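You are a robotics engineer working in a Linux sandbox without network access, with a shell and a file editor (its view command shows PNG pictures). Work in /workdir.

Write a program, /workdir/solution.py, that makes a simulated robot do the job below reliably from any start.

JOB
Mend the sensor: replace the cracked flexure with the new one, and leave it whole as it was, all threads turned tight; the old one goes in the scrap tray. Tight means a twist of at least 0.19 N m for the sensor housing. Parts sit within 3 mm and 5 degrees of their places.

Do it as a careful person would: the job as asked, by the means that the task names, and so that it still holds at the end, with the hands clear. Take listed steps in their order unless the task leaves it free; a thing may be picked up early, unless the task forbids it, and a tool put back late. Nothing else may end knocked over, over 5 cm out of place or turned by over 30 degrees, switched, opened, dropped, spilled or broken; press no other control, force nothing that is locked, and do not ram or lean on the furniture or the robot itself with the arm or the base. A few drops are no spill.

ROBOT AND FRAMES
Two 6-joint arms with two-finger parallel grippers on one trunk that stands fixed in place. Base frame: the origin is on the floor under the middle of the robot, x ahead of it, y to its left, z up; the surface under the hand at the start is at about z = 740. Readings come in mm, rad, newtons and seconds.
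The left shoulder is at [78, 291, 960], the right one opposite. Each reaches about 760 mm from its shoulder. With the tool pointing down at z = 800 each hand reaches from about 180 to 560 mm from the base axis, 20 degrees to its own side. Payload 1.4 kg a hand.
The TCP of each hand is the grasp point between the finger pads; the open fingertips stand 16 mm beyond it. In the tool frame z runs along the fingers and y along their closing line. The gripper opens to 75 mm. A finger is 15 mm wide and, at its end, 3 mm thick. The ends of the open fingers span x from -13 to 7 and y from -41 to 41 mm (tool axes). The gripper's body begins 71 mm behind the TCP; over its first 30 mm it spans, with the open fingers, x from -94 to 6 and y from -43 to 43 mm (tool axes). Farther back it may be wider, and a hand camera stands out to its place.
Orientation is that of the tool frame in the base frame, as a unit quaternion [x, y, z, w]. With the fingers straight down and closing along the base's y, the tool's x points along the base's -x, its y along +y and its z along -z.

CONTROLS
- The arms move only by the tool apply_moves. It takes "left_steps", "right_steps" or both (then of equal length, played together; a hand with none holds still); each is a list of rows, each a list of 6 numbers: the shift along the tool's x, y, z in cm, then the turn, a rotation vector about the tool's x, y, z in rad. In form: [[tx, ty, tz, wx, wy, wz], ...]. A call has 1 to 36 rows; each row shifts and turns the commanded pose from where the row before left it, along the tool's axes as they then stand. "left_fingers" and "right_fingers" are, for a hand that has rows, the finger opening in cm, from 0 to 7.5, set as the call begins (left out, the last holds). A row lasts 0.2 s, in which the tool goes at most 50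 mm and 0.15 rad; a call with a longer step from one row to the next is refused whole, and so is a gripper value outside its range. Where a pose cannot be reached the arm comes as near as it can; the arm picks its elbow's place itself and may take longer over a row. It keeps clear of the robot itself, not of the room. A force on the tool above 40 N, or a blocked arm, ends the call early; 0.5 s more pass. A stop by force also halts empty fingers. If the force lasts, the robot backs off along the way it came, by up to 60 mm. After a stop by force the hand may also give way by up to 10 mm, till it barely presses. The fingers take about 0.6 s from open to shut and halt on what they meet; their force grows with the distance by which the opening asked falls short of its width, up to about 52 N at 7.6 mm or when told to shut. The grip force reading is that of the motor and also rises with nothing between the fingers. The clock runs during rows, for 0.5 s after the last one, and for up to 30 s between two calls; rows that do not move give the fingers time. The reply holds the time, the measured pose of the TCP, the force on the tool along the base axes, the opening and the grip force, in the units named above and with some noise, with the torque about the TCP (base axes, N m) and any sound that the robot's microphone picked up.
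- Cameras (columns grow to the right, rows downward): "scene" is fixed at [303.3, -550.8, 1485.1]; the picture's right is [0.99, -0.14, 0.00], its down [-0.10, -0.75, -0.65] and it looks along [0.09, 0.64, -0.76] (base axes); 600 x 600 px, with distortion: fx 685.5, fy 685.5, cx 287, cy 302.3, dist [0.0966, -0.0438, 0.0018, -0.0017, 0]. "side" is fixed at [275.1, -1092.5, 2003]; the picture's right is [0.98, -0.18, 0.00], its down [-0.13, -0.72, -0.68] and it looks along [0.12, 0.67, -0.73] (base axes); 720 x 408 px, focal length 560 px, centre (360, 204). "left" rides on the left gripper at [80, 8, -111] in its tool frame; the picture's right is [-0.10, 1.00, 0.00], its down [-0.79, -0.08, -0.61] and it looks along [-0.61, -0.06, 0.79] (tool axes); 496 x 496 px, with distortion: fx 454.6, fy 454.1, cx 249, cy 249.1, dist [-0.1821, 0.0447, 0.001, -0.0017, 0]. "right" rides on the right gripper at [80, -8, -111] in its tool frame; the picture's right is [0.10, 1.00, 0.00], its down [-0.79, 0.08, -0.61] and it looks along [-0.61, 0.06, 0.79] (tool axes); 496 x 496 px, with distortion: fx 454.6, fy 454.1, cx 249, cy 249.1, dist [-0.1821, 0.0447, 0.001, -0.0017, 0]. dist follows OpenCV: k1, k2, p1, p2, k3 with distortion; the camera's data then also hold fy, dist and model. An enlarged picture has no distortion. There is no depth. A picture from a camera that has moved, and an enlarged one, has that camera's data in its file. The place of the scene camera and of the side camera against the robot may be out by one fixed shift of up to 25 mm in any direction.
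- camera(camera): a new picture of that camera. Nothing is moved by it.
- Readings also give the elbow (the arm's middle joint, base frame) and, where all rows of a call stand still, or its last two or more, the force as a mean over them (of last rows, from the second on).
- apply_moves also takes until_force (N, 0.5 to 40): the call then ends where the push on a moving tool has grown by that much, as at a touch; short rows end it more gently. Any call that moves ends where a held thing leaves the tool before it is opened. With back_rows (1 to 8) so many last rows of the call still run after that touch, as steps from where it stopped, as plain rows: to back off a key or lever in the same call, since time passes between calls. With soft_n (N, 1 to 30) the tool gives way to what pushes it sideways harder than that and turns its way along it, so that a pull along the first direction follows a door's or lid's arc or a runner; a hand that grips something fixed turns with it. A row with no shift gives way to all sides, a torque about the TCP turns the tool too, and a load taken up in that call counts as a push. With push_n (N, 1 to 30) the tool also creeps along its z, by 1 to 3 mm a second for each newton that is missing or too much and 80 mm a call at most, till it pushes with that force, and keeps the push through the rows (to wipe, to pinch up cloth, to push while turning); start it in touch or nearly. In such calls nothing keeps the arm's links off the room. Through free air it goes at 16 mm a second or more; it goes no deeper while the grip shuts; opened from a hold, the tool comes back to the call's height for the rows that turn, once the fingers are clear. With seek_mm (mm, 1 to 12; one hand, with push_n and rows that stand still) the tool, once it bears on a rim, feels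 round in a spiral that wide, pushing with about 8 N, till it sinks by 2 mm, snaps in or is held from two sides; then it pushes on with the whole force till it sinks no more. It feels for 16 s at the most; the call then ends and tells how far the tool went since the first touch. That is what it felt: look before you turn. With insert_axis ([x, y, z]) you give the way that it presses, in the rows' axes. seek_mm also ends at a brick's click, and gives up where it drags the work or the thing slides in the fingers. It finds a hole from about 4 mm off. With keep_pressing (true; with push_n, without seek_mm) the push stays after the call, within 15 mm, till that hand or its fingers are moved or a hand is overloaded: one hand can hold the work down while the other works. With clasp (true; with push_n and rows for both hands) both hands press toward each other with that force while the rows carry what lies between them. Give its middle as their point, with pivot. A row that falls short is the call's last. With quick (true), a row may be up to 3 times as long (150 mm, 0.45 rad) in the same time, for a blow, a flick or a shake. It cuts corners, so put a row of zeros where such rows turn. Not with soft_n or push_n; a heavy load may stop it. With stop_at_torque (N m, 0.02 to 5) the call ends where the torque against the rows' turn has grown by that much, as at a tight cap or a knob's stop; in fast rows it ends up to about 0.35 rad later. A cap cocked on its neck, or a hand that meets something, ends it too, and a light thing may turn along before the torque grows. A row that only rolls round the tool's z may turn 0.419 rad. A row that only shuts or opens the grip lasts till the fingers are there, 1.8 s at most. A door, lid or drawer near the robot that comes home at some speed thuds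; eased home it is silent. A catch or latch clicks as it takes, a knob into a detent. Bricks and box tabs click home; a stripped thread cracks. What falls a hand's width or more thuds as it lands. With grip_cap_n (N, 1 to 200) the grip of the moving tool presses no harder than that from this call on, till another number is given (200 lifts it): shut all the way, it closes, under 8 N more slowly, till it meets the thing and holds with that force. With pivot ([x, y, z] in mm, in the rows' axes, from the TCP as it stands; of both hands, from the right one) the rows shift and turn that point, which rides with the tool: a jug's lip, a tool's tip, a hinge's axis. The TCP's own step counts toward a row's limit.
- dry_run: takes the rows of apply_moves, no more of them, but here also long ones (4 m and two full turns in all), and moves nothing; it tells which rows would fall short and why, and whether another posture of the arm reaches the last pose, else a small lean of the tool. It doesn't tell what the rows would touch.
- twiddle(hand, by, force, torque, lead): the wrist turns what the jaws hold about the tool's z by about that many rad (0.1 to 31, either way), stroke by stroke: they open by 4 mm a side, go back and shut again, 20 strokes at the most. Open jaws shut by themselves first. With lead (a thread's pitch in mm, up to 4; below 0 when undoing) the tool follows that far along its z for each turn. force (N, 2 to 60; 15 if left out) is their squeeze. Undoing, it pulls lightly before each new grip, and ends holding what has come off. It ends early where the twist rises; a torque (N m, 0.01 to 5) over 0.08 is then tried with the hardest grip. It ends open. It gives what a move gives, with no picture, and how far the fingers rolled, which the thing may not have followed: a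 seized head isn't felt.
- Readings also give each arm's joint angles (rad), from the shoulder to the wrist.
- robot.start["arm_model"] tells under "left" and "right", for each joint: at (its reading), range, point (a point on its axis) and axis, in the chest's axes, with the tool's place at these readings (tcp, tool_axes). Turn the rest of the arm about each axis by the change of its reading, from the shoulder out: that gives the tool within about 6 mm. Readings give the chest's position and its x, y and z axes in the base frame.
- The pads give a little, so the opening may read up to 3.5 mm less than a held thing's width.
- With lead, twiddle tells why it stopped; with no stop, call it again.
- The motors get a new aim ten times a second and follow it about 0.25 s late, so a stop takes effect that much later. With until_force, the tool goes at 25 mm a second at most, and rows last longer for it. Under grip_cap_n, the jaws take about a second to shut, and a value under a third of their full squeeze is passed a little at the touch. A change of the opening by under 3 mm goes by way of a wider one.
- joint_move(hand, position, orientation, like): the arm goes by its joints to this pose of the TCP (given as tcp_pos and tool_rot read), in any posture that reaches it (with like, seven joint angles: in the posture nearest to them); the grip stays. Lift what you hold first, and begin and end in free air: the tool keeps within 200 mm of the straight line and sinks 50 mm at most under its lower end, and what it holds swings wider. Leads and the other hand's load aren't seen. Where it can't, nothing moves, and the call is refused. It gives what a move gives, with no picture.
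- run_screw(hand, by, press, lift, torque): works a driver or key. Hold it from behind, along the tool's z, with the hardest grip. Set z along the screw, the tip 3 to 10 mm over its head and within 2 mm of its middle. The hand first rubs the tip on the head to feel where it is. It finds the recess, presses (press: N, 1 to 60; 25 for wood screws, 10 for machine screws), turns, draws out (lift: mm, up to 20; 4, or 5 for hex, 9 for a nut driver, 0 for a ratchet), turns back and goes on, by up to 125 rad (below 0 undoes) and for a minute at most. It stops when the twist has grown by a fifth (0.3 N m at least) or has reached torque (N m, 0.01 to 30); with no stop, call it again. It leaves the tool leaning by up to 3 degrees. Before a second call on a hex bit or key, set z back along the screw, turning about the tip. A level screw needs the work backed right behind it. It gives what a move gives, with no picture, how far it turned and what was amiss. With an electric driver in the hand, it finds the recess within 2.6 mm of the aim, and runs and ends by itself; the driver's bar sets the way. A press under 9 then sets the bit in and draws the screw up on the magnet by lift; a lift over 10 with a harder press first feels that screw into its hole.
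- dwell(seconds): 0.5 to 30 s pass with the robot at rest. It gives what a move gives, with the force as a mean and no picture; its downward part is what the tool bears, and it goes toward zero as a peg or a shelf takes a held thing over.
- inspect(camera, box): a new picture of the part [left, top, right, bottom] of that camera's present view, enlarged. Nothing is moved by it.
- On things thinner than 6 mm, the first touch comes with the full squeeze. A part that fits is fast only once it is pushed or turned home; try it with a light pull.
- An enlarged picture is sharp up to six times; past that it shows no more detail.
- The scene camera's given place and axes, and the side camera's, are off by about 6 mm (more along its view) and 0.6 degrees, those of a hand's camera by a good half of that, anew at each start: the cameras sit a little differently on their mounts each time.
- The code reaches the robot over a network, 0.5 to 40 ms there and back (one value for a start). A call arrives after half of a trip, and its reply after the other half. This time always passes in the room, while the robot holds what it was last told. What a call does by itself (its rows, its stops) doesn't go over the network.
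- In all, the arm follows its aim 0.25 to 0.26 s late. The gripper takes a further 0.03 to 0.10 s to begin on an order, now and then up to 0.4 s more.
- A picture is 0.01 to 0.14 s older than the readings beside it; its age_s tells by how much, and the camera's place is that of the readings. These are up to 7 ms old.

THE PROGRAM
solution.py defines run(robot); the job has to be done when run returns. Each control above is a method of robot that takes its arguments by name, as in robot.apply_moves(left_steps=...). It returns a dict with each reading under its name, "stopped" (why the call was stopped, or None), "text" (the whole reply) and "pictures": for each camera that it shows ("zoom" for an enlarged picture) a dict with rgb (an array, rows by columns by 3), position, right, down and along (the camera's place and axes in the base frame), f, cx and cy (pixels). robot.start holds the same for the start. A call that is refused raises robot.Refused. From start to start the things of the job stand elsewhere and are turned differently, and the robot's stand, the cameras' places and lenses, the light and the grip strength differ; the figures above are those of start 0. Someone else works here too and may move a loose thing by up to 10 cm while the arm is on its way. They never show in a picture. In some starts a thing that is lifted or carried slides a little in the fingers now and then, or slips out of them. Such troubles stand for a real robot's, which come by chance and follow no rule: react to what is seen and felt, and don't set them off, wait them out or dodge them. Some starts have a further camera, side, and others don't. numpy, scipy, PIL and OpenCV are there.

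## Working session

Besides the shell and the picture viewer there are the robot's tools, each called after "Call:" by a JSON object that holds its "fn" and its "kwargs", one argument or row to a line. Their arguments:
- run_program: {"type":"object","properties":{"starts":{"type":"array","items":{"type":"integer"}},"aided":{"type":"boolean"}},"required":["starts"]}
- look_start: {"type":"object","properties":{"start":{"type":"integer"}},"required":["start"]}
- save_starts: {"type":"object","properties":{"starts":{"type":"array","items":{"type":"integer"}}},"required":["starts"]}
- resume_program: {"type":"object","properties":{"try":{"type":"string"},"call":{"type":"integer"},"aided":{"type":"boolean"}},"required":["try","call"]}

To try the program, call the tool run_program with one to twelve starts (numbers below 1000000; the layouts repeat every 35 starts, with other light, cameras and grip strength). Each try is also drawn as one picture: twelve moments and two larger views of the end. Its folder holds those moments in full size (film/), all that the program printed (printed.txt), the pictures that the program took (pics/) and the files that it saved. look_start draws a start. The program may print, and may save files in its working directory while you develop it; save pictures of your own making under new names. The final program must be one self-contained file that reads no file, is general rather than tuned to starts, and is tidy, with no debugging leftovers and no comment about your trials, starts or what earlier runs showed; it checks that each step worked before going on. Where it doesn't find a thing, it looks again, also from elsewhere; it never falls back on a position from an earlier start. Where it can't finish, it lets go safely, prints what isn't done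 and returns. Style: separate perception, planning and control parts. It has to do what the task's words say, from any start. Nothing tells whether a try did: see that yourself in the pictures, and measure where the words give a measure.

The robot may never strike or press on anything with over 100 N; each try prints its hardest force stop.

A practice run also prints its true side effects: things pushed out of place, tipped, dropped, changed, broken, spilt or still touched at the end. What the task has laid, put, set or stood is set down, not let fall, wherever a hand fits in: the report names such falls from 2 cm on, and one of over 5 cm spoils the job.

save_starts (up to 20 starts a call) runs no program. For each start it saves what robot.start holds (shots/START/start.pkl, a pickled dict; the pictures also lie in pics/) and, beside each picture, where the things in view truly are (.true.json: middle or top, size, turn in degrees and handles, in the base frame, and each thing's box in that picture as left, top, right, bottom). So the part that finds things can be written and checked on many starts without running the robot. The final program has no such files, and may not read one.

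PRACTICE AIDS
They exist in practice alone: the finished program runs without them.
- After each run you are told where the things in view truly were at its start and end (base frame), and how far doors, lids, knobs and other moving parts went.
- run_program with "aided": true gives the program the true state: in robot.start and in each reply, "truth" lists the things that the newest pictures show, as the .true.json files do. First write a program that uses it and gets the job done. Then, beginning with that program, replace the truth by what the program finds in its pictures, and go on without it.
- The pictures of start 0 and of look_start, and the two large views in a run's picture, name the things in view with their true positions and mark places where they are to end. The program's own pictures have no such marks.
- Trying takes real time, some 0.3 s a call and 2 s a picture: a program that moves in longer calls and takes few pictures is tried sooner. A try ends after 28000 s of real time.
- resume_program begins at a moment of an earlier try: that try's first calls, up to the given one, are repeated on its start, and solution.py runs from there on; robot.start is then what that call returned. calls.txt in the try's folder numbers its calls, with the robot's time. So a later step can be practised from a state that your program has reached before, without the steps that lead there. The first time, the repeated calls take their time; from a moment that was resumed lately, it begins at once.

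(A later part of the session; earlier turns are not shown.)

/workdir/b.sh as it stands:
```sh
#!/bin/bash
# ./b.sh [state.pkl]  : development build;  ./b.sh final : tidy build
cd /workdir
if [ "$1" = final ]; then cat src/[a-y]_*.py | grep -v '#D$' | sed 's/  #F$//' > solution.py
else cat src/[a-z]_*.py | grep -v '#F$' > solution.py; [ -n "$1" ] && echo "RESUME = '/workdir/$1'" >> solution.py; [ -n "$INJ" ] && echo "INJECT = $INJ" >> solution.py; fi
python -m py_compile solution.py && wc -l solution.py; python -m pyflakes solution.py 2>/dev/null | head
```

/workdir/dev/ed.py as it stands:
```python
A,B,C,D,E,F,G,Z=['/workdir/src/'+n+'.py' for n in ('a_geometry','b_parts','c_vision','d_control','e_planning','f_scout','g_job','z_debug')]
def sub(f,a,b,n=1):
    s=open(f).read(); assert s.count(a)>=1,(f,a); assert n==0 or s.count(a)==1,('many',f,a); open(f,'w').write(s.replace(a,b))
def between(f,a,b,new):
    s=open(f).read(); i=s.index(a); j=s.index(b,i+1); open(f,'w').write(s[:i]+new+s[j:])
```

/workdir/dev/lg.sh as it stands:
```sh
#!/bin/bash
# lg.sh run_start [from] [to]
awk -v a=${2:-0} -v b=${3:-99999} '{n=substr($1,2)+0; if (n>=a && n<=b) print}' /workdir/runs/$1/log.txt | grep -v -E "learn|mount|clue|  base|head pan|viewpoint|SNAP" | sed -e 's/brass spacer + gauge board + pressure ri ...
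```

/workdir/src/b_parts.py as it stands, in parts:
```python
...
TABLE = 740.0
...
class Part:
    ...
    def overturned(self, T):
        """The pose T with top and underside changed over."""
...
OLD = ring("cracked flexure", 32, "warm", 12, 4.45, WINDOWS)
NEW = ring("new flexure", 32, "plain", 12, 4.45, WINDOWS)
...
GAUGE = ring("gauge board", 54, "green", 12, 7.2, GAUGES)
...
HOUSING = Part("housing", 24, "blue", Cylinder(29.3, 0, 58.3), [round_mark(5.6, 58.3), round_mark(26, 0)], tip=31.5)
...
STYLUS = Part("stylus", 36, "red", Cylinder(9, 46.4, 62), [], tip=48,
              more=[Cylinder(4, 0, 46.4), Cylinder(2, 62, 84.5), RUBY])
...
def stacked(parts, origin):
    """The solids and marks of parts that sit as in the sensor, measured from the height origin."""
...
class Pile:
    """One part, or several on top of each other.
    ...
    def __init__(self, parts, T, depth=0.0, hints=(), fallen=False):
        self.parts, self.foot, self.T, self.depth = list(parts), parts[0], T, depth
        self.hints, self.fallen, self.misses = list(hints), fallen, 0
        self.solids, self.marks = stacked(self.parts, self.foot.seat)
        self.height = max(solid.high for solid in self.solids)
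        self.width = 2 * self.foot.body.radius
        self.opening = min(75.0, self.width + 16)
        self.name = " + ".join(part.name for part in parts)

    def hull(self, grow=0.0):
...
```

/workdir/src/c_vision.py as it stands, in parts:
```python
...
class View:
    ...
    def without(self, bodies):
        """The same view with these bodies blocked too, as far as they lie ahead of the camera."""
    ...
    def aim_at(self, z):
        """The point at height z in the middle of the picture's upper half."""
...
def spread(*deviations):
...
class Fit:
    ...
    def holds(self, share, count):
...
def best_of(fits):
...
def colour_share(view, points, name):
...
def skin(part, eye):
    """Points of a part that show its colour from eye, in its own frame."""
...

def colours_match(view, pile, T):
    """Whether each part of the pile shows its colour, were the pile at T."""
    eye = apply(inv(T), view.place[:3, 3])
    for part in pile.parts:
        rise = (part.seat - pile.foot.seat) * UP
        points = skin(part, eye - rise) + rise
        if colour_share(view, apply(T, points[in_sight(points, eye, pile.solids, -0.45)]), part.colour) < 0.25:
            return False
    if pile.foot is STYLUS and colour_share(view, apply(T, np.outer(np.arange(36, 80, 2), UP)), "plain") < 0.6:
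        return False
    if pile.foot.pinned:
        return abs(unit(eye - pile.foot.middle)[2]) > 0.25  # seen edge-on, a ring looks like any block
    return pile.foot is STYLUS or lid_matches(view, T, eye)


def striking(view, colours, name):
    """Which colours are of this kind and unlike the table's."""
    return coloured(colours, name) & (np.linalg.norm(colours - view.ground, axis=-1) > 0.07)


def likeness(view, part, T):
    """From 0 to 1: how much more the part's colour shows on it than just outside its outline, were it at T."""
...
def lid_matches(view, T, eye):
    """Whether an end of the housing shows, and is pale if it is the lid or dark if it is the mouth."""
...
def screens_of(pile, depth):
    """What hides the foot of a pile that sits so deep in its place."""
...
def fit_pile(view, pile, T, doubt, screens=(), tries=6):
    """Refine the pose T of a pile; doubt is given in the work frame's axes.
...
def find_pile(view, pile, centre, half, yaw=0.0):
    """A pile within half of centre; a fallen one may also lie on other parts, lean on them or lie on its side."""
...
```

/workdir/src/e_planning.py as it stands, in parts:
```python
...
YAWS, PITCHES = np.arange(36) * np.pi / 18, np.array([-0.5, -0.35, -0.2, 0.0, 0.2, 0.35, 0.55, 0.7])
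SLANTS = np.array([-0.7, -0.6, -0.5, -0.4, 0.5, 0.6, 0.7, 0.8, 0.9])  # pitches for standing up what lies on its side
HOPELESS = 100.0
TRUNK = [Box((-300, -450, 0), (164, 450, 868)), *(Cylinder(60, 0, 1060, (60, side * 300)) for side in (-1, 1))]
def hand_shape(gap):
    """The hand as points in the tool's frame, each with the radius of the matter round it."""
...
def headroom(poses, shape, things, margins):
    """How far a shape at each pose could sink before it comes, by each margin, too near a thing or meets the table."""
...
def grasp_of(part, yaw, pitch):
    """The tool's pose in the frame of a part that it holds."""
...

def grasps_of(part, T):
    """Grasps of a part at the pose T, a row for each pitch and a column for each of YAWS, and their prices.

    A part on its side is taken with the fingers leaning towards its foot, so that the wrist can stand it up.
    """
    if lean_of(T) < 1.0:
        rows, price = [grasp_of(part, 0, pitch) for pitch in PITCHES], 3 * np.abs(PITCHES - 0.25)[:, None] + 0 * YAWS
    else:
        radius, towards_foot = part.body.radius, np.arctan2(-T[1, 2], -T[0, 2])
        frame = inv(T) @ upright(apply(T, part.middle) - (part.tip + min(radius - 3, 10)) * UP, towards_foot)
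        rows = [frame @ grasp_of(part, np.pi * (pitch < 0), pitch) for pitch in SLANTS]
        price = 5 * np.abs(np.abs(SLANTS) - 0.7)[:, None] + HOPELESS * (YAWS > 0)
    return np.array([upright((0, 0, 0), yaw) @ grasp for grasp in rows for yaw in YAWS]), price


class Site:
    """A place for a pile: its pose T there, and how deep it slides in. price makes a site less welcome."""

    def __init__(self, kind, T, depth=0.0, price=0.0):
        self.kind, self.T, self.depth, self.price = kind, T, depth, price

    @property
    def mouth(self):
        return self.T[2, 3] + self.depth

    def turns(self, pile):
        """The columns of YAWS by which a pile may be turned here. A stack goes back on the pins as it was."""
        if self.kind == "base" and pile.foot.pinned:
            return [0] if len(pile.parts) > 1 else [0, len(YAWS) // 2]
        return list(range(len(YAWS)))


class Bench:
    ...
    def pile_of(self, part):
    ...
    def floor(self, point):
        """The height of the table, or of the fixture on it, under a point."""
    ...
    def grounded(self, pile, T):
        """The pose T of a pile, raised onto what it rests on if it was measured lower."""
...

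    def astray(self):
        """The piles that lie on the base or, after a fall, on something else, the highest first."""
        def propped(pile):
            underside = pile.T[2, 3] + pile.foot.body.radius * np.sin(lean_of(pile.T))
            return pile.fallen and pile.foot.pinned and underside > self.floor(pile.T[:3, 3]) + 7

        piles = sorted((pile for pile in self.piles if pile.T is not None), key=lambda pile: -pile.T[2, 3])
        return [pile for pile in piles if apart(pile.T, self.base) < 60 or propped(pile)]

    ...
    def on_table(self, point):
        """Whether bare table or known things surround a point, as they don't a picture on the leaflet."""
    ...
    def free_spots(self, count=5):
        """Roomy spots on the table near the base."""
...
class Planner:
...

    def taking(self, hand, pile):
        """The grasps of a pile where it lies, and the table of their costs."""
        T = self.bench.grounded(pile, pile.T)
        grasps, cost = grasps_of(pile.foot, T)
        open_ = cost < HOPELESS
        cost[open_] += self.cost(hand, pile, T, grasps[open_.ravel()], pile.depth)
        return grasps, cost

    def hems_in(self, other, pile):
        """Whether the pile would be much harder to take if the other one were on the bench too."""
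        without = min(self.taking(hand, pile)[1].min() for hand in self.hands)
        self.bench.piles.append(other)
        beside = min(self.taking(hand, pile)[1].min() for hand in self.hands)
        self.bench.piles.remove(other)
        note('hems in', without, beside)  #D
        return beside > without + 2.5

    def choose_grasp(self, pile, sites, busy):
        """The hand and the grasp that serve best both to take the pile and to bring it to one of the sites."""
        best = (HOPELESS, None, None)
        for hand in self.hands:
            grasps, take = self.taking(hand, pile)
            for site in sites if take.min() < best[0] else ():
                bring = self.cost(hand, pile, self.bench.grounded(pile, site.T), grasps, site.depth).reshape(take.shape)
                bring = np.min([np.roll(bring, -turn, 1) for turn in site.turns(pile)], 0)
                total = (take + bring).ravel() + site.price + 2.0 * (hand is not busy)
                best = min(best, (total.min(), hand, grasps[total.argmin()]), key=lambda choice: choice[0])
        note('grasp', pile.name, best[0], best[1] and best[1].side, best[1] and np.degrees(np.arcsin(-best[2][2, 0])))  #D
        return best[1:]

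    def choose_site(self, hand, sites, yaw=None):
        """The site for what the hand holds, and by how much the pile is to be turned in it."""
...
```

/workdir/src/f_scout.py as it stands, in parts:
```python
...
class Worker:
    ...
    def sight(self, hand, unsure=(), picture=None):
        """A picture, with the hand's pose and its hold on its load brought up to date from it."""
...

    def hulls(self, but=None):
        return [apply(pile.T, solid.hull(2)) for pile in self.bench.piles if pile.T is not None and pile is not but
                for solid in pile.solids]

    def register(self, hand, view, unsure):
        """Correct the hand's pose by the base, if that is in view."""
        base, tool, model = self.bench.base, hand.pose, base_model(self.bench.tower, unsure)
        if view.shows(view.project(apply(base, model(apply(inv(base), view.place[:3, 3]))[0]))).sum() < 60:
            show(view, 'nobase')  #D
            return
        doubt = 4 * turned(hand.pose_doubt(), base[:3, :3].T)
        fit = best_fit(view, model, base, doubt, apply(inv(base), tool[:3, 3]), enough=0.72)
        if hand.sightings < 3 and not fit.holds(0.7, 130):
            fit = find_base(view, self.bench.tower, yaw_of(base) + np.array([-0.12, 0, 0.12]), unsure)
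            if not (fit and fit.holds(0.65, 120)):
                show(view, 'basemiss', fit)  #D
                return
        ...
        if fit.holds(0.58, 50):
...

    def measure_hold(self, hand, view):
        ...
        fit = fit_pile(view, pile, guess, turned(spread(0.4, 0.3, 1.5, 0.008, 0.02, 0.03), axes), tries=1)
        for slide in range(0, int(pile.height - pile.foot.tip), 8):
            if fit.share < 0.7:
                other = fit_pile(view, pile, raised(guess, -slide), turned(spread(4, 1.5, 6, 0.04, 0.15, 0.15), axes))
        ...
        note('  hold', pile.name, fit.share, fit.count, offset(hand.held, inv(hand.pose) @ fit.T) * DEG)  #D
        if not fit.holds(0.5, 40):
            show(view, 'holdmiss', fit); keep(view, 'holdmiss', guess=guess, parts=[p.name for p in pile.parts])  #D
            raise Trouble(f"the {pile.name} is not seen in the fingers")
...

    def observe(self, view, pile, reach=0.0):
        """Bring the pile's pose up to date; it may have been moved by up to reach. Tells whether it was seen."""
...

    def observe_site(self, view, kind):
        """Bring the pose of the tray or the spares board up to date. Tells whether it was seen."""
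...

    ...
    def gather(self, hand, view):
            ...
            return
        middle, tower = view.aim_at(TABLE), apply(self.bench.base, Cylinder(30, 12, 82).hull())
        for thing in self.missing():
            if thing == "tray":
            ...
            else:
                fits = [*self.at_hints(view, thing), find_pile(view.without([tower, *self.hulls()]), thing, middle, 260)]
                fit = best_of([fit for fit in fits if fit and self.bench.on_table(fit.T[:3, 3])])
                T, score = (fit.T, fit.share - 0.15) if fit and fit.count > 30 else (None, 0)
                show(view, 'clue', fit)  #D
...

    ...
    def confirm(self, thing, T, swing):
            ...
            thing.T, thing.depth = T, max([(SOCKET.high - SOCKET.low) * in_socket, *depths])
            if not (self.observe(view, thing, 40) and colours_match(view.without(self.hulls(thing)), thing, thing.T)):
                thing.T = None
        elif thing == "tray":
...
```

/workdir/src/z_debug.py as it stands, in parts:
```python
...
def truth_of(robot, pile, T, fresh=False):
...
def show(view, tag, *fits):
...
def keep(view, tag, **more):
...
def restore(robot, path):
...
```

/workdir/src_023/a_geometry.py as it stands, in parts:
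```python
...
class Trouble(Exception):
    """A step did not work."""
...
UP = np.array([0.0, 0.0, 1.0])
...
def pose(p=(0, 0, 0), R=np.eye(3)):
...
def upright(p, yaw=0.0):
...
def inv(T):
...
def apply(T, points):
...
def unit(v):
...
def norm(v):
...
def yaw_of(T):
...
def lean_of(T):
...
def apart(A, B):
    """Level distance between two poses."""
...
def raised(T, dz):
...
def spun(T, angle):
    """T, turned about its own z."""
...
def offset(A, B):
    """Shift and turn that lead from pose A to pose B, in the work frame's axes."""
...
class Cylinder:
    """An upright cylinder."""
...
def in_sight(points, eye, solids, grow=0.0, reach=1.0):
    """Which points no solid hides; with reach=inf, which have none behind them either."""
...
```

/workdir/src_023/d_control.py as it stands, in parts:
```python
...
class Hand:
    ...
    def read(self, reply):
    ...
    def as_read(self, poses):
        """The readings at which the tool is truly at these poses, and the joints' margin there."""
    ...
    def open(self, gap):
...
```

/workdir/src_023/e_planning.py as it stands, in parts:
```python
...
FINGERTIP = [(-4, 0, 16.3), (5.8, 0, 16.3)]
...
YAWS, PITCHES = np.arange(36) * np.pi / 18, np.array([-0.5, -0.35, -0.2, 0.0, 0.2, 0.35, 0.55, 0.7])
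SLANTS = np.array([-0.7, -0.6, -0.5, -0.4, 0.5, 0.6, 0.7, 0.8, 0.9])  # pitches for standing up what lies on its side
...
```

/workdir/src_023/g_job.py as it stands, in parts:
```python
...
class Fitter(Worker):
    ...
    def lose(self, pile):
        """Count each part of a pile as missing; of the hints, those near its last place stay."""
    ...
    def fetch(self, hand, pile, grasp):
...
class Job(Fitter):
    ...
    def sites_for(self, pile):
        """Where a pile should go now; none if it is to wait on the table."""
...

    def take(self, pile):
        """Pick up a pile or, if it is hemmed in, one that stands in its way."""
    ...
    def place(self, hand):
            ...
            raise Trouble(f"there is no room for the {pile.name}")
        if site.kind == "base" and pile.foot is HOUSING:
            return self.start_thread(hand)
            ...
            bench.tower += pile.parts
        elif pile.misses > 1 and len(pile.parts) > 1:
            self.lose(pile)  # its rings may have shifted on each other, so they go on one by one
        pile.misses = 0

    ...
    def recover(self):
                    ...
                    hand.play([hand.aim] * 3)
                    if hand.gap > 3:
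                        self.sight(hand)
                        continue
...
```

View /tmp/m.png

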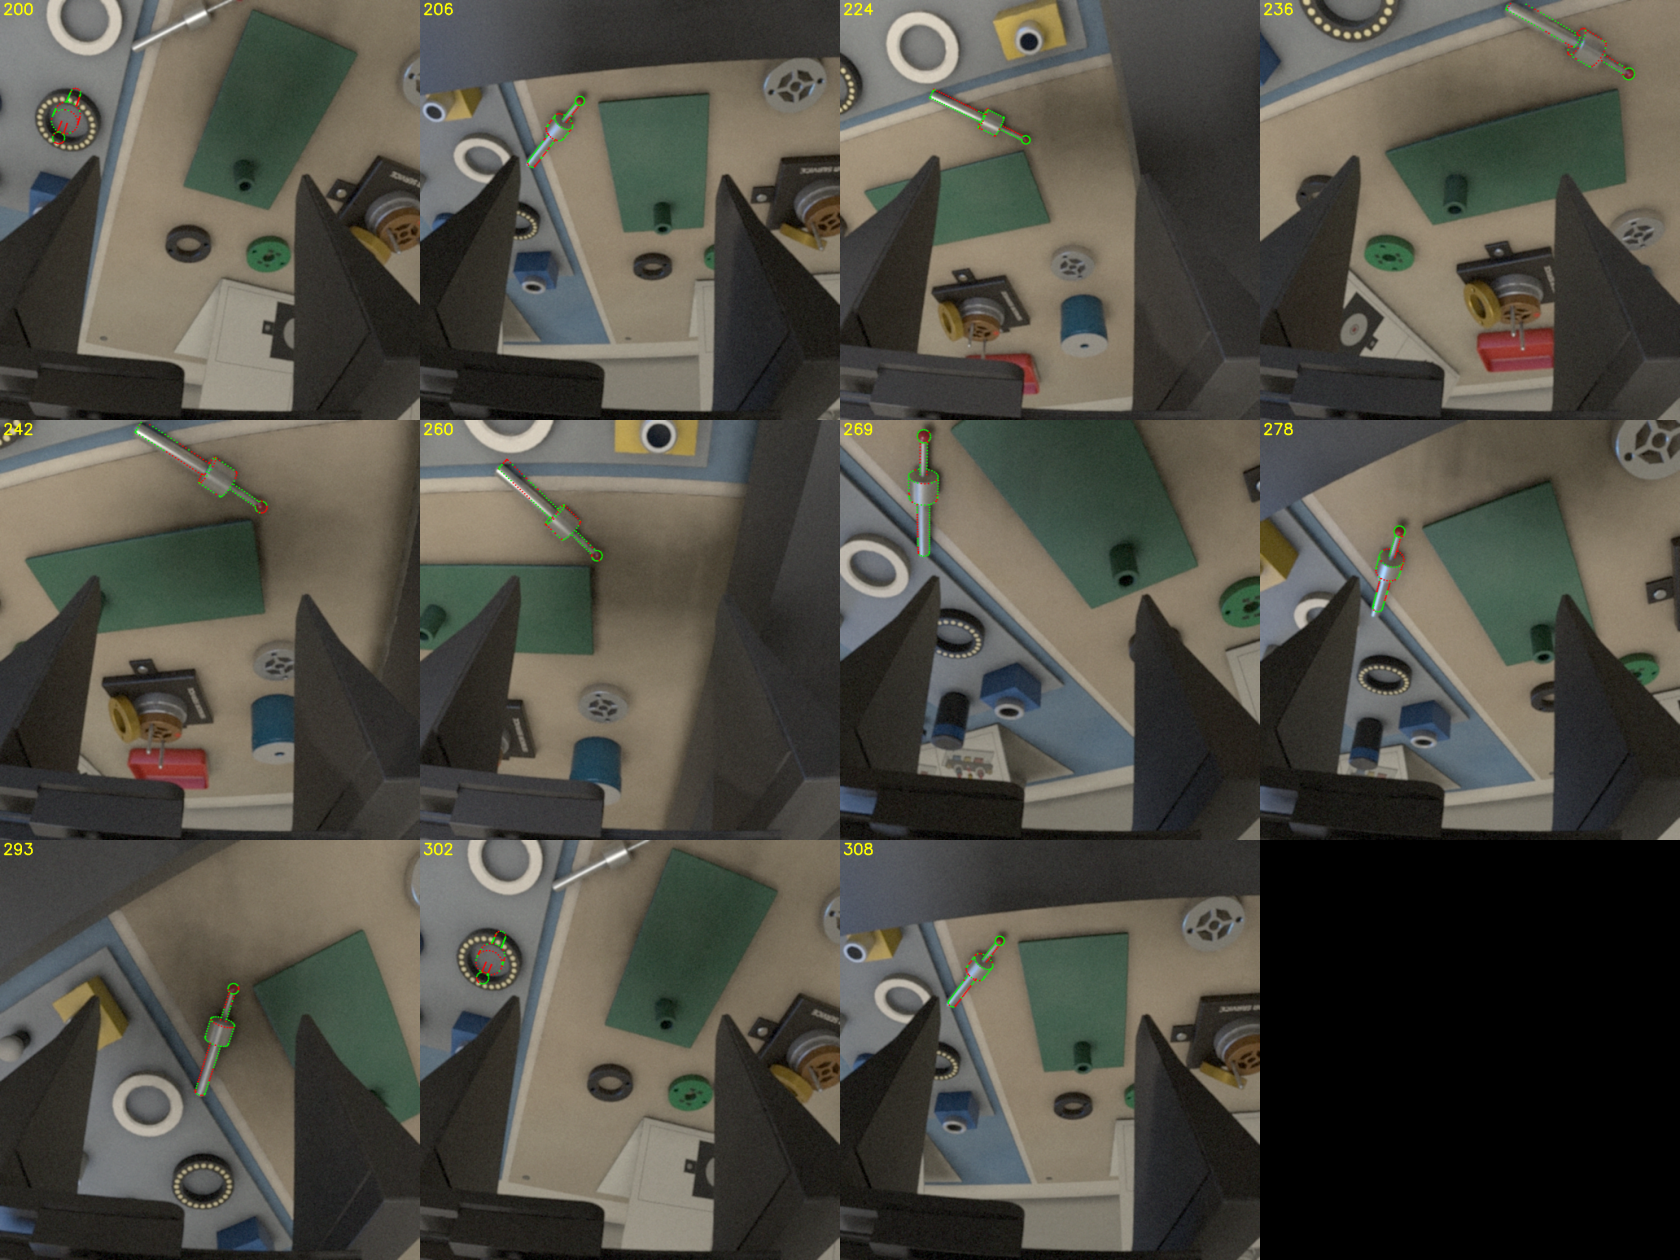

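```bash
cd /workdir; cat > /tmp/e.py <<'EOF'
exec(open('/workdir/dev/ed.py').read())
between(C,'def colours_match','def striking','''def colours_match(view, pile, T):
    """Whether each part of the pile shows its colour, were the pile at T."""
    eye = apply(inv(T), view.place[:3, 3])
    if pile.foot is STYLUS:
        shaft = apply(T, np.outer(np.arange(36, 80, 2), UP))
        return likeness(view, STYLUS, T) > 0.85 and colour_share(view, shaft, "plain") > 0.5
    for part in pile.parts:
        rise = (part.seat - pile.foot.seat) * UP
        points = skin(part, eye - rise) + rise
        if colour_share(view, apply(T, points[in_sight(points, eye, pile.solids, -0.45)]), part.colour) < 0.25:
            return False
    if pile.foot is HOUSING:
        return lid_matches(view, T, eye)
    return abs(unit(eye - pile.foot.middle)[2]) > 0.25  # seen edge-on, a ring looks like any block


''')
# scouting
between(F,'    def hulls(self','    def register','''    def hulls(self, but=None):
        """The loose piles as convex bodies; for the sake of the pile but, the parts on the base instead of it."""
        bench = self.bench
        things = [(pile.T, pile.solids) for pile in bench.piles if pile.T is not None and pile is not but]
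        if but and (but.T is None or apart(but.T, bench.base) > 60):
            things.append((bench.base, stacked(bench.tower, 0)[0]))
        return [apply(T, solid.hull(2)) for T, solids in things for solid in solids]

''')
sub(F,'''        for slide in range(0, int(pile.height - pile.foot.tip), 8):
''','''        for slide in range(0, int(pile.foot.height - pile.foot.tip), 8):
''')
sub(F,'''        if not fit.holds(0.5, 40):
            show(view, 'holdmiss\'''','''        if not fit.holds(0.5 if len(pile.parts) == 1 else 0.58, 40):
            show(view, 'holdmiss\'''')
between(F,'    def observe(self','    def observe_site','''    def observe(self, view, pile, reach=0.0, least=0.6):
        """Bring the pile's pose up to date; it may have been moved by up to reach. Tells whether it was seen."""
        view, guess, screens = view.without(self.hulls(pile)), pile.T, screens_of(pile, pile.depth)

        def sound(fit):
            clear = pile.foot is STYLUS and fit.holds(0.5, 60) and colours_match(view, pile, fit.T)
            return (clear or fit.holds(least, 40)) and not self.bench.occupied(pile, fit.T)

        fit = fit_pile(view, pile, guess, spread(3, 3, 2.5, 0.02, 0.02, 0.08), screens, 3)
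        if pile.foot in (OLD, NEW) and not pile.depth:
            crosswise = fit_pile(view, pile, spun(fit.T, np.pi / 2), spread(1, 1, 1, 0.02, 0.02, 0.03), tries=0)
            fit = best_of([fit, crosswise])
        if fit.share < 0.72:
            fit = best_of([fit, fit_pile(view, pile, guess, spread(5, 5, 5, 0.12, 0.12, 0.15), screens, 12)])
        if reach and not sound(fit):
            fit = find_pile(view, pile, guess[:3, 3], reach, yaw_of(guess)) or fit
        note('  observe', pile.name, fit.share, fit.count, offset(guess, fit.T) * DEG, truth_of(self.robot, pile, fit.T))  #D
        show(view, 'observe', fit)  #D
        if not sound(fit):
            keep(view, 'obsmiss', guess=guess, parts=[p.name for p in pile.parts])  #D
            return False
        pile.T = fit.T
        return True

''')
sub(F,'''        middle, tower = view.aim_at(TABLE), apply(self.bench.base, Cylinder(30, 12, 82).hull())
''','''        bench, middle = self.bench, view.aim_at(TABLE)
''')
sub(F,'''find_pile(view.without([tower, *self.hulls()]), thing, middle, 260)]
                fit = best_of([fit for fit in fits if fit and self.bench.on_table(fit.T[:3, 3])])
''','''find_pile(view.without(self.hulls(thing)), thing, middle, 260)]
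                fit = best_of(fit for fit in fits if fit and bench.on_table(fit.T[:3, 3])
                              and not bench.occupied(thing, fit.T))
''')
sub(F,'''            if not (self.observe(view, thing, 40) and colours_match(view.without(self.hulls(thing)), thing, thing.T)):
''','''            seen = self.observe(view, thing, 40, 0.7 if lean_of(T) > 0.2 else 0.62)
            if not (seen and colours_match(view.without(self.hulls(thing)), thing, thing.T)):
''')
sub(E,'''    def astray(self):''','''    def occupied(self, pile, T):
        """Whether another ring is known to be where this one would be at T."""
        known = [(raised(self.base, part.seat), part) for part in self.tower]
        known += [(other.T @ pose((part.seat - other.foot.seat) * UP), part)
                  for other in self.piles if other.T is not None for part in other.parts]
        return pile.foot.pinned and any(norm(apply(F, part.middle) - apply(T, pile.foot.middle)) < 6
                                        for F, part in known if part.pinned and part not in pile.parts)

    def astray(self):''')
between(E,'        """The piles that lie on the base or','        piles = sorted(','''        """The piles that lie on the base, and the rings that don't lie flat on the table, the highest first."""
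        def propped(pile):
            underside = pile.T[2, 3] + pile.foot.body.radius * np.sin(lean_of(pile.T))
            high = pile.fallen and underside > self.floor(pile.T[:3, 3]) + 7
            return pile.foot.pinned and (high or lean_of(pile.T) > ON_SIDE)

''')
sub(E,'''HOPELESS = 100.0''','''ON_SIDE, OVERTURNED = 1.0, 2.2  # leans from which on a part counts as such
HOPELESS = 100.0''')
sub(E,'''SLANTS = np.array([-0.7, -0.6, -0.5, -0.4, 0.5, 0.6, 0.7, 0.8, 0.9])  # pitches for standing up what lies on its side
''','''SLANTS = np.array([-0.75, -0.68, -0.6, -0.5, -0.4, -0.15, 0.15, 0.5, 0.6, 0.7, 0.8, 0.9])  # pitches for fallen parts
''')
between(E,'def grasps_of','class Site','''def grasps_of(part, T):
    """Grasps of a part at the pose T, a row for each pitch and a column for each of YAWS, and their prices.

    A part on its side is taken with the fingers leaning towards its foot, so that the wrist can stand it up.
    An overturned one is taken aslant too, to be laid on its side first.
    """
    price = 5 * np.abs(np.abs(SLANTS) - 0.7)[:, None] + 0 * YAWS
    if lean_of(T) < ON_SIDE:
        rows, price = [grasp_of(part, 0, pitch) for pitch in PITCHES], 3 * np.abs(PITCHES - 0.25)[:, None] + 0 * YAWS
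    elif lean_of(T) > OVERTURNED:
        rows = [part.overturned(np.eye(4)) @ grasp_of(part, 0, pitch) for pitch in SLANTS]
    else:
        radius, towards_foot = part.body.radius, np.arctan2(-T[1, 2], -T[0, 2])
        frame = inv(T) @ upright(apply(T, part.middle) - (part.tip + min(radius - 3, 8)) * UP, towards_foot)
        rows = [frame @ grasp_of(part, np.pi * (pitch < 0), pitch) for pitch in SLANTS]
        rows = [raised(grasp, max(0, 2.5 - apply(grasp, FINGERTIP)[:, 2].min())) for grasp in rows]
        price += HOPELESS * (YAWS > 0)
    return np.array([upright((0, 0, 0), yaw) @ grasp for grasp in rows for yaw in YAWS]), price


''')
between(G,'    def take(self, pile):','        if site.kind == "base" and pile.foot is HOUSING','''    def choices(self, pile):
        """Lists of sites for a pile, the best first. Last of all it may be laid on its side, to be taken anew."""
        yield self.sites_for(pile)
        if pile.foot is STYLUS:
            yield [self.bench.site("spares")]
        spots = self.spots()
        if pile.foot is not STYLUS:
            yield spots
        if len(pile.parts) == 1 and lean_of(pile.T) > ON_SIDE:
            yield [Site("table", spun(spot.T, yaw) @ pile.foot.prone, price=spot.price)
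                   for spot in spots[:2] for yaw in YAWS[::3]]

    def take(self, pile):
        """Pick up a pile or, if it is hemmed in, one that stands in its way."""
        near = [other for other in self.bench.piles if other is not pile and other.T is not None
                and apart(other.T, pile.T) < 120 and not self.sites_for(other)]
        for wanted in [pile, *sorted(near, key=lambda other: apart(other.T, pile.T))]:
            for sites in self.choices(wanted):
                hand, grasp = self.planner.choose_grasp(wanted, sites, self.busy)
                if hand:
                    return self.fetch(hand, wanted, grasp)
        if pile in self.bench.piles:
            self.lose(pile)
        raise Trouble(f"no hand can take the {pile.name}")

    def place(self, hand):
        """Bring the load to where it belongs or, failing that, to a free spot on the table."""
        bench, pile = self.bench, hand.load
        choices = (self.planner.choose_site(hand, sites) for sites in self.choices(pile))
        site, turn = next((choice for choice in choices if choice[0]), (None, None))
        if site is None:
            pile.misses += 1
            raise Trouble(f"there is no room for the {pile.name}")
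''')
sub(G,'''        elif pile.misses > 1 and len(pile.parts) > 1:
            self.lose(pile)  # its rings may have shifted on each other, so they go on one by one
''','''        elif pile.misses > 1 and pile.foot.pinned:
            self.lose(pile)  # its rings may not lie as was thought, so they are looked at afresh, one by one
''')
sub(G,'''                    if hand.gap > 3:
                        self.sight(hand)''','''                    if hand.gap > 3 and hand.load.misses < 3:
                        self.sight(hand)''')
EOF
python /tmp/e.py; ./b.sh; cat > dev/step1.py <<'EOF'
# plan the next take from a saved state, offline
exec(open('/workdir/dev/lib.py').read())
def note(*a): print(*a)
def load(path):
    job=restore(None,path); job.spots=lambda: job.bench.free_spots(); return job
def plan(job,pile):
    for k,sites in enumerate(job.choices(pile)):
        t=time.time(); hand,grasp=job.planner.choose_grasp(pile,sites,job.busy); print(' choice',k,len(sites),'%.1fs'%(time.time()-t))
        if hand: return hand,grasp,sites
EOF
W=200 dev/lg.sh 023_start47 | grep -E "STEP|TROUBLE" | tail -4;  W=260 dev/lg.sh 023_start38 | grep -E "STEP|TROUBLE|INJ" | sed -n 7,16p; grep SNAP runs/023_start38/log.txt | head -2 | cut -c1-400
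```

```text
2300 solution.py
[543] !!! TROUBLE no hand can take the stylus
[543] === STEP ['NEW', 'S', 'G', 'C', 'housing'] [('OLD', ([482.1, 206.9, 742.7])), ('stylus', None)] [None, None]
[549] === STEP ['NEW', 'S', 'G', 'C', 'housing'] [('OLD', ([482.1, 206.9, 742.7])), ('stylus', ([ 483. , -147. , 749.8]))] [None, None]
[549] !!! TROUBLE no hand can take the stylus
[120] === STEP ['OLD'] [('NEW', ([261.2, 38.9, 741.8])), ('stylus', ([ 393.2, -122.7, 749.8])), ('housing', ([316.4, 165.7, 740.2]))] ['STACK', None]
[121] INJECT S [332.47 200.46 832.87]
[124] !!! TROUBLE injected drop
[129] === STEP ['OLD'] [('NEW', ([261.2, 38.9, 741.8])), ('stylus', ([ 393.2, -122.7, 749.8])), ('housing', ([316.4, 165.7, 740.2])), ('C', None), ('G', None), ('S', None)] [None, None]
[141] === STEP ['OLD'] [('NEW', ([261.2, 38.9, 741.8])), ('stylus', ([ 393.2, -122.7, 749.8])), ('housing', ([316.4, 165.7, 740.2])), ('C', ([365.6, 396.9, 742.5])), ('G', None), ('S', ([352.8, 268.4, 749.5]))] [None, None]
[153] === STEP ['OLD'] [('NEW', ([261.2, 38.9, 741.8])), ('stylus', ([ 393.2, -122.7, 749.8])), ('housing', ([316.4, 165.7, 740.2])), ('C', ([365.6, 396.9, 742.5])), ('G', None)] ['S', None]
[161] === STEP ['OLD'] [('NEW', ([261.2, 38.9, 741.8])), ('stylus', ([ 393.2, -122.7, 749.8])), ('housing', ([316.4, 165.7, 740.2])), ('C', ([365.6, 396.9, 742.5])), ('G', None), ('S', ([510.5, 22. , 742.8]))] [None, None]
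[167] === STEP ['OLD'] [('NEW', ([261.2, 38.9, 741.8])), ('stylus', ([ 393.2, -122.7, 749.8])), ('housing', ([316.4, 165.7, 740.2])), ('C', ([365.6, 396.9, 742.5])), ('G', ([355.9, 303.3, 739.4])), ('S', ([510.5, 22. , 742.8]))] [None, None]
[179] === STEP [] [('NEW', ([261.2, 38.9, 741.8])), ('stylus', ([ 393.2, -122.7, 749.8])), ('housing', ([316.4, 165.7, 740.2])), ('C', ([365.6, 396.9, 742.5])), ('G', ([355.9, 303.3, 739.4])), ('S', ([510.5, 22. , 742.8]))] ['OLD', None]
[187] === STEP [] [('NEW', ([261.2, 38.9, 741.8])), ('stylus', ([ 393.2, -122.7, 749.8])), ('housing', ([316.4, 165.7, 740.2])), ('C', ([365.6, 396.9, 742.5])), ('G', ([355.9, 303.3, 739.4])), ('S', ([510.5, 22. , 742.8])), ('OLD', ([449.6, 255.4, 745.4]))] [N
[125 228s 462] SNAP [('new flexure', [254.0, 36.0, 746.0], 0), ('stylus', [380.0, -126.0, 791.0], 0), ('sensor housing', [309.0, 160.0, 769.0], 0), ('gauge board', [354.0, 295.0, 746.0], 180), ('pressure ring', [366.0, 386.0, 745.0], 180), ('brass spacer', [349.0, 259.0, 753.0], 162), ('cracked flexure', [375.0, 40.0, 778.0], 0)]
[129 233s 467] SNAP [('new flexure', [254.0, 36.0, 746.0], 0), ('stylus', [380.0, -126.0, 791.0], 0), ('sensor housing', [309.0, 160.0, 769.0], 0), ('gauge board', [354.0, 295.0, 746.0], 180), ('pressure ring', [366.0, 386.0, 745.0], 180), ('brass spacer', [349.0, 259.0, 753.0], 162), ('cracked flexure', [375.0, 40.0, 778.0], 0)]
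```

```bash
cd /workdir; cat > /tmp/e.py <<'EOF'
exec(open('/workdir/dev/ed.py').read())
sub(G,'''        if pile.foot is not STYLUS:
            yield spots
''','''        yield spots
''')
EOF
python /tmp/e.py; ls runs/023_start47/states | sort -n | tail -32 | tr '\n' ' '; cat > /tmp/t.py <<'EOF'
exec(open('/workdir/dev/step1.py').read())
import re
for n in [int(m.group(1)) for m in re.finditer(r'\[(\d+) \S+ \S+\] !!! TROUBLE no hand', open('/workdir/runs/023_start47/log.txt').read())][:3]:
    pass
job=load('/workdir/runs/023_start47/states/549.pkl'); print([(p.name,p.T is not None) for p in job.bench.piles])
job.bench.piles[-1].T = upright([483,-147,740],0)@STYLUS.prone
print(job.bench.spares[:3,3], np.degrees(yaw_of(job.bench.spares)), job.bench.base[:3,3])
for yaw in np.arange(8)*np.pi/4:
    for xy in [(464,-96),(483,-147)]:
        p=job.bench.piles[-1]; p.T=upright([*xy,740],yaw)@STYLUS.prone; print('---',xy,round(np.degrees(yaw))); plan(job,p)
EOF
python /tmp/t.py 2>&1 | tr '\n' ' ' | sed 's/---/\n/g' | cut -c1-330 & python dev/find1.py 023_start38 GAUGE 129 170 356,300,746; wait
```

```text
157.pkl 169.pkl 182.pkl 190.pkl 208.pkl 216.pkl 229.pkl 242.pkl 255.pkl 270.pkl 282.pkl 325.pkl 336.pkl 349.pkl 360.pkl 373.pkl 448.pkl 463.pkl 472.pkl 478.pkl 484.pkl 490.pkl 496.pkl 501.pkl 507.pkl 513.pkl 519.pkl 525.pkl 531.pkl 537.pkl 543.pkl 549.pkl [('cracked flexure', True), ('stylus', True)] [ 446.39 -184.34  738.92] 2.1583236971358515 [481.86 -14.91 740.  ] 
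 (464, -96) 0 grasp stylus 1.0611711892822566 left -43.742572812337556  choice 0 1 0.4s 
 (483, -147) 0 grasp stylus 100.0 None None  choice 0 1 0.1s grasp stylus 100.0 None None  choice 1 1 0.1s grasp stylus 100.0 None None  choice 2 5 0.1s grasp stylus 100.0 None None  choice 3 24 0.1s 
 (464, -96) 45 grasp stylus 2.0122761882462035 right -43.742572812337556  choice 0 1 0.2s 
 (483, -147) 45 grasp stylus 100.0 None None  choice 0 1 0.1s grasp stylus 100.0 None None  choice 1 1 0.1s grasp stylus 100.0 None None  choice 2 5 0.1s grasp stylus 100.0 None None  choice 3 24 0.1s 
 (464, -96) 90 grasp stylus 2.009535515172595 right -43.742572812337556  choice 0 1 0.2s 
 (483, -147) 90 grasp stylus 100.0 None None  choice 0 1 0.1s grasp stylus 100.0 None None  choice 1 1 0.1s grasp stylus 100.0 None None  choice 2 5 0.1s grasp stylus 100.0 None None  choice 3 24 0.1s 
 (464, -96) 135 grasp stylus 100.0 None None  choice 0 1 0.1s grasp stylus 100.0 None None  choice 1 1 0.1s grasp stylus 100.0 None None  choice 2 5 0.1s grasp stylus 100.0 None None  choice 3 24 0.1s 
 (483, -147) 135 grasp stylus 100.0 None None  choice 0 1 0.1s grasp stylus 100.0 None None  choice 1 1 0.1s grasp stylus 100.0 None None  choice 2 5 0.1s grasp stylus 100.0 None None  choice 3 24 0.1s 
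 (464, -96) 180 grasp stylus 100.0 None None  choice 0 1 0.1s grasp stylus 100.0 None None  choice 1 1 0.1s grasp stylus 100.0 None None  choice 2 5 0.1s grasp stylus 100.0 None None  choice 3 24 0.1s 
 (483, -147) 180 grasp stylus 100.0 None None  choice 0 1 0.1s grasp stylus 100.0 None None  choice 1 1 0.1s grasp stylus 100.0 None None  choice 2 5 0.1s grasp stylus 100.0 None None  choice 3 24 0.1s 
 (464, -96) 225 grasp stylus 100.0 None None  choice 0 1 0.1s grasp stylus 100.0 None None  choice 1 1 0.1s grasp stylus 100.0 None None  choice 2 5 0.1s grasp stylus 100.0 None None  choice 3 24 0.1s 
 (483, -147) 225 grasp stylus 100.0 None None  choice 0 1 0.1s grasp stylus 100.0 None None  choice 1 1 0.1s grasp stylus 100.0 None None  choice 2 5 0.1s grasp stylus 100.0 None None  choice 3 24 0.1s 
 (464, -96) 270 grasp stylus 100.0 None None  choice 0 1 0.2s grasp stylus 100.0 None None  choice 1 1 0.2s grasp stylus 11.100953800996846 left -55.20172871495402  choice 2 5 0.6s 
 (483, -147) 270 grasp stylus 100.0 None None  choice 0 1 0.2s grasp stylus 100.0 None None  choice 1 1 0.2s grasp stylus 100.0 None None  choice 2 5 0.8s grasp stylus 100.0 None None  choice 3 24 1.8s 
 (464, -96) 315 grasp stylus 100.0 None None  choice 0 1 0.1s grasp stylus 100.0 None None  choice 1 1 0.1s grasp stylus 100.0 None None  choice 2 5 0.1s grasp stylus 100.0 None None  choice 3 24 0.1s 
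 (483, -147) 315 grasp stylus 2.8571187510723655 right -43.74257281233756  choice 0 1 0.2s 
132 2.9s ('0.71 L 0.88', 119, array([361., 304., 742.]), 177)
135 4.2s ('0.80 L 0.93', 113, array([358., 303., 745.]), 177)
138 4.3s ('0.70 L 0.83', 120, array([357., 304., 744.]), 179)
141 3.2s ('0.67 L 0.81', 110, array([357., 303., 744.]), 177)
144 2.8s ('0.49 L 0.76', 106, array([357., 302., 746.]), 1)
146 2.5s ('0.45 L 0.73', 94, array([357., 304., 746.]), 2)
148 2.0s ('0.27 L 0.62', 52, array([341., 291., 756.]), 21)
153 2.6s ('0.39 L 0.77', 79, array([360., 306., 745.]), 3)
164 2.7s ('0.81 L 1.00', 136, array([358., 302., 743.]), 178)
167 4.3s ('0.81 L 0.92', 139, array([356., 303., 746.]), 179)
```

```bash
cd /workdir; cat > /tmp/t.py <<'EOF'
exec(open('/workdir/dev/step1.py').read())
job=load('/workdir/runs/023_start47/states/549.pkl'); P=job.planner; b=job.bench; p=b.piles[-1]
names=['trunk','base','tray','spares','OLD']
for xy,yaw in [((464,-96),135),((464,-96),180),((464,-96),225),((464,-96),315),((483,-147),0),((483,-147),90),((483,-147),180)]:
    p.T=b.grounded(p,upright([*xy,740],np.radians(yaw))@STYLUS.prone); G,price=grasps_of(STYLUS,p.T); G=G[::36]
    tools=p.T@G; sh=hand_shape(p.opening); print(xy,yaw, 'knob z',apply(p.T,STYLUS.middle)[2].round(1))
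    for h in job.hands: print('  ',h.side,h.as_read(tools)[1].round(2))
    for n,t in zip(names,P.things(job.hands[0],p)):
        r=headroom(tools,sh,[t],(3,))[0]
        if n in('base','spares','trunk'): print('  ',n,r.round(0))
EOF
python /tmp/t.py
```

```text
(464, -96) 135 knob z 749.0
   left [-34.7  -34.19 -31.67 -30.95 -30.26 -28.66 -36.62 -31.92 -32.48 -33.09 -33.75 -34.43]
   right [-36.13 -33.95  -4.73   0.1    0.24   0.48   0.24   0.07   0.01  -0.06  -0.14  -6.75]
   trunk [3. 3. 3. 3. 3. 3. 3. 3. 3. 3. 3. 3.]
   base [-0. -0. -0. -0. -0. -0. -0. -0. -0. -0. -0. -1.]
   spares [-10.  -2.   3.   3.   3.   3.   3.   3.   3.   3.   3.   3.]
(464, -96) 180 knob z 749.0
   left [-33.9  -31.35 -30.88 -30.3  -29.74 -28.35 -37.21 -31.49 -31.89 -32.34 -32.84 -33.37]
   right [-32.66 -32.19 -31.69 -31.13 -30.81  -0.44  -0.56  -0.67 -33.47 -31.23 -31.43 -31.94]
   trunk [3. 3. 3. 3. 3. 3. 3. 3. 3. 3. 3. 3.]
   base [  1.   2. -12.  -7.  -3.   1.  -0.  -1.  -6. -11.   1.  -4.]
   spares [3. 3. 3. 3. 3. 3. 3. 3. 3. 3. 3. 3.]
(464, -96) 225 knob z 749.0
   left [-37.13 -36.73 -36.34 -35.97 -35.73 -35.72 -36.25 -34.8  -33.75 -33.85 -34.05 -34.28]
   right [-32.8  -32.3  -30.32 -29.75 -30.69 -11.12  -0.79  -6.96 -32.64 -31.24 -31.58 -32.17]
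   trunk [3. 3. 3. 3. 3. 3. 3. 3. 3. 3. 3. 3.]
   base [-71. -66. -61. -54. -48. -34.   3.  -9. -25. -29. -33. -47.]
   spares [3. 3. 3. 3. 3. 3. 3. 3. 3. 3. 3. 3.]
(464, -96) 315 knob z 749.0
   left [ -1.1   -1.1   -1.09  -1.09  -1.09  -1.09 -32.96   0.84   1.02   1.17   1.2    1.1 ]
   right [0.56 0.54 0.51 0.48 0.44 0.36 0.66 0.7  0.67 0.63 0.6  0.55]
   trunk [3. 3. 3. 3. 3. 3. 3. 3. 3. 3. 3. 3.]
   base [-39. -33. -26. -19. -22.  -3.  -0. -21. -25. -29. -33. -38.]
   spares [3. 3. 3. 3. 3. 3. 3. 3. 3. 3. 3. 3.]
(483, -147) 0 knob z 749.0
   left [ -0.17  -0.16  -0.14  -0.14  -0.14  -3.29 -30.58  -1.36   0.15   0.42   0.6    0.73]
   right [-0.65 -0.63 -0.62 -0.62 -0.61 -0.63  0.75  1.21  1.09  0.98  0.89  0.8 ]
   trunk [3. 3. 3. 3. 3. 3. 3. 3. 3. 3. 3. 3.]
   base [3. 3. 3. 3. 3. 3. 3. 3. 3. 3. 3. 3.]
   spares [-3. -3. -3. -3. -3. -3. -3. -3. -3. -3. -3. -3.]
(483, -147) 90 knob z 749.0
   left [-32.46 -32.06 -31.62 -31.07 -30.53 -29.19 -30.54 -29.6  -30.21 -33.34 -33.83 -34.34]
   right [0.43 0.41 0.39 0.36 0.33 0.25 0.69 0.82 0.79 0.77 0.75 0.69]
   trunk [3. 3. 3. 3. 3. 3. 3. 3. 3. 3. 3. 3.]
   base [3. 3. 3. 3. 3. 3. 3. 3. 3. 3. 3. 3.]
   spares [-28. -26. -23. -19. -16.  -9.  -3.  -3.  -3.  -3.  -5.  -8.]
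(483, -147) 180 knob z 754.7
   left [-35.03 -32.25 -31.79 -31.22 -30.65 -29.25 -30.71 -32.62 -33.07 -33.55 -34.05 -34.57]
   right [-32.71 -32.22 -30.21 -29.66 -30.64  -0.02  -0.69  -0.77 -32.9  -31.16 -31.46 -32.02]
   trunk [9. 9. 9. 9. 9. 9. 9. 9. 9. 9. 9. 9.]
   base [9. 9. 9. 9. 9. 9. 9. 9. 9. 9. 9. 9.]
   spares [0. 1. 1. 3. 3. 3. 0. 3. 3. 3. 3. 3.]
```

```bash
cd /workdir; cat > /tmp/e.py <<'EOF'
exec(open('/workdir/dev/ed.py').read())
between(E,'def grasps_of','class Site','''def grasps_of(part, T):
    """Grasps of a part at the pose T, a row for each way of gripping and a column for each of YAWS, and their prices.

    A part on its side or overturned is best taken aslant, so that the wrist can give it a quarter turn.
    """
    if lean_of(T) < ON_SIDE:
        rows, price = [grasp_of(part, 0, pitch) for pitch in PITCHES], 3 * np.abs(PITCHES - 0.25)[:, None] + 0 * YAWS
    elif lean_of(T) > OVERTURNED:
        rows = [part.overturned(np.eye(4)) @ grasp_of(part, 0, pitch) for pitch in SLANTS]
        price = 5 * np.abs(np.abs(SLANTS) - 0.7)[:, None] + 0 * YAWS
    else:
        frame = inv(T) @ upright(apply(T, part.middle) - part.tip * UP, np.arctan2(T[1, 2], T[0, 2]))
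        ways = np.array(list(itertools.product((6.0, 4.0, 2.0), (0, np.pi), SLANTS)))
        rows = [frame @ raised(grasp_of(part, yaw, pitch), -depth) for depth, yaw, pitch in ways]
        rows = [raised(grasp, max(0, 2.5 - apply(grasp, FINGERTIP)[:, 2].min())) for grasp in rows]
        price = (5 * np.abs(np.abs(ways[:, 2]) - 0.7) + 1.5 * (6 - ways[:, 0]))[:, None] + HOPELESS * (YAWS > 0)
    return np.array([[upright((0, 0, 0), yaw) @ grasp for yaw in YAWS] for grasp in rows]), price


''')
between(E,'    def taking(self','    def hems_in','''    def taking(self, hand, pile):
        """The table of grasps for a pile where it lies, and that of their costs."""
        T = self.bench.grounded(pile, pile.T)
        grasps, cost = grasps_of(pile.foot, T)
        cost[cost < HOPELESS] += self.cost(hand, pile, T, grasps[cost < HOPELESS], pile.depth)
        rows = np.argsort(cost.min(1))[:max(1, min(12, (cost.min(1) < HOPELESS).sum()))]
        return grasps[rows], cost[rows]

''')
sub(E,'''            grasps, take = self.taking(hand, pile)
''','''            grasps, take = self.taking(hand, pile)
            grasps = grasps.reshape(-1, 4, 4)
''')
sub(E,'''                bring = self.cost(hand, pile, self.bench.grounded(pile, site.T), grasps, site.depth).reshape(take.shape)
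                bring = np.min([np.roll(bring, -turn, 1) for turn in site.turns(pile)], 0)
''','''                bring = self.cost(hand, pile, self.bench.grounded(pile, site.T), grasps, site.depth)
                bring = np.min([np.roll(bring.reshape(take.shape), -turn, 1) for turn in site.turns(pile)], 0)
''')
sub(B,'''        self.opening = min(75.0, self.width + 16)
''','''        self.opening = min(75.0, self.width + (12 if self.foot is STYLUS else 16))
''')
EOF
python /tmp/e.py; cat > /tmp/t.py <<'EOF'
exec(open('/workdir/dev/step1.py').read())
def note(*a):
    if a[2]<100: print('%.1f'%a[2],a[3],end=' ')
job=load('/workdir/runs/023_start47/states/549.pkl'); job.bench.piles[-1]=p=Pile([STYLUS],None,fallen=True)
for xy in [(464,-96),(483,-147),(380,-60),(520,60),(300,200)]:
    print(xy,end=': ')
    for yaw in np.arange(8)*np.pi/4:
        p.T=upright([*xy,740],yaw)@STYLUS.prone; t=time.time()
        for k,sites in enumerate(job.choices(p)):
            h,g=job.planner.choose_grasp(p,sites,job.busy)
            if h: break
        print(f'[{k if h else "X"} {time.time()-t:.0f}s]',end='  ')
    print()
job=load('/workdir/runs/023_start38/states/167.pkl'); b=job.bench; p=b.pile_of(GAUGE); p.T=GAUGE.overturned(p.T); print([q.name for q in b.astray()])
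for k,sites in enumerate(job.choices(p)):
    h,g=job.planner.choose_grasp(p,sites,job.busy); print(k,h and h.side)
    if h: break
h.load,h.held=p,inv(g); b.piles.remove(p); site,turn=job.planner.choose_site(h,sites); p.T=spun(site.T,turn); b.piles.append(p); h.load=None; print(p.T.round(2))
for k,sites in enumerate(job.choices(p)):
    h,g=job.planner.choose_grasp(p,sites,job.busy); print(k,h and h.side)
    if h: break
EOF
python /tmp/t.py 2>&1 | tail -30
```

```text
(464, -96): 1.1 left [0 0s]  2.0 right [0 0s]  2.0 right [0 1s]  13.7 right [3 4s]  3.3 left [3 10s]  6.0 right [3 5s]  15.7 left [0 0s]  13.8 right [3 4s]  
(483, -147): 7.6 left [0 0s]  17.0 right [3 2s]  8.8 right [0 0s]  9.8 left [3 6s]  3.8 left [3 5s]  15.9 right [3 1s]  11.3 right [3 3s]  2.9 right [0 0s]  
(380, -60): 2.9 right [0 0s]  1.8 left [0 0s]  2.3 right [0 0s]  3.7 right [1 1s]  4.2 left [3 4s]  3.9 left [3 6s]  3.4 left [0 1s]  0.7 left [0 0s]  
(520, 60): 7.8 left [3 3s]  15.7 left [0 0s]  3.0 left [3 4s]  3.0 left [3 3s]  7.9 left [3 2s]  5.7 left [3 6s]  0.1 left [0 0s]  0.8 left [0 0s]  
(300, 200): 4.9 left [3 5s]  11.5 right [0 0s]  3.8 right [0 1s]  2.9 left [1 1s]  3.0 left [1 1s]  1.9 left [1 1s]  0.3 left [0 0s]  8.1 left [2 2s]  
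['gauge board']
0 None
1 None
7.7 left 2 left
3.1 ('table', array([500.15, 136.55, 765.15]), np.float64(0.0)) [[  0.    -1.    -0.   500.15]
 [  0.     0.    -1.   136.55]
 [  1.     0.     0.   765.15]
 [  0.     0.     0.     1.  ]]
0 None
5.8 right 1 right
```

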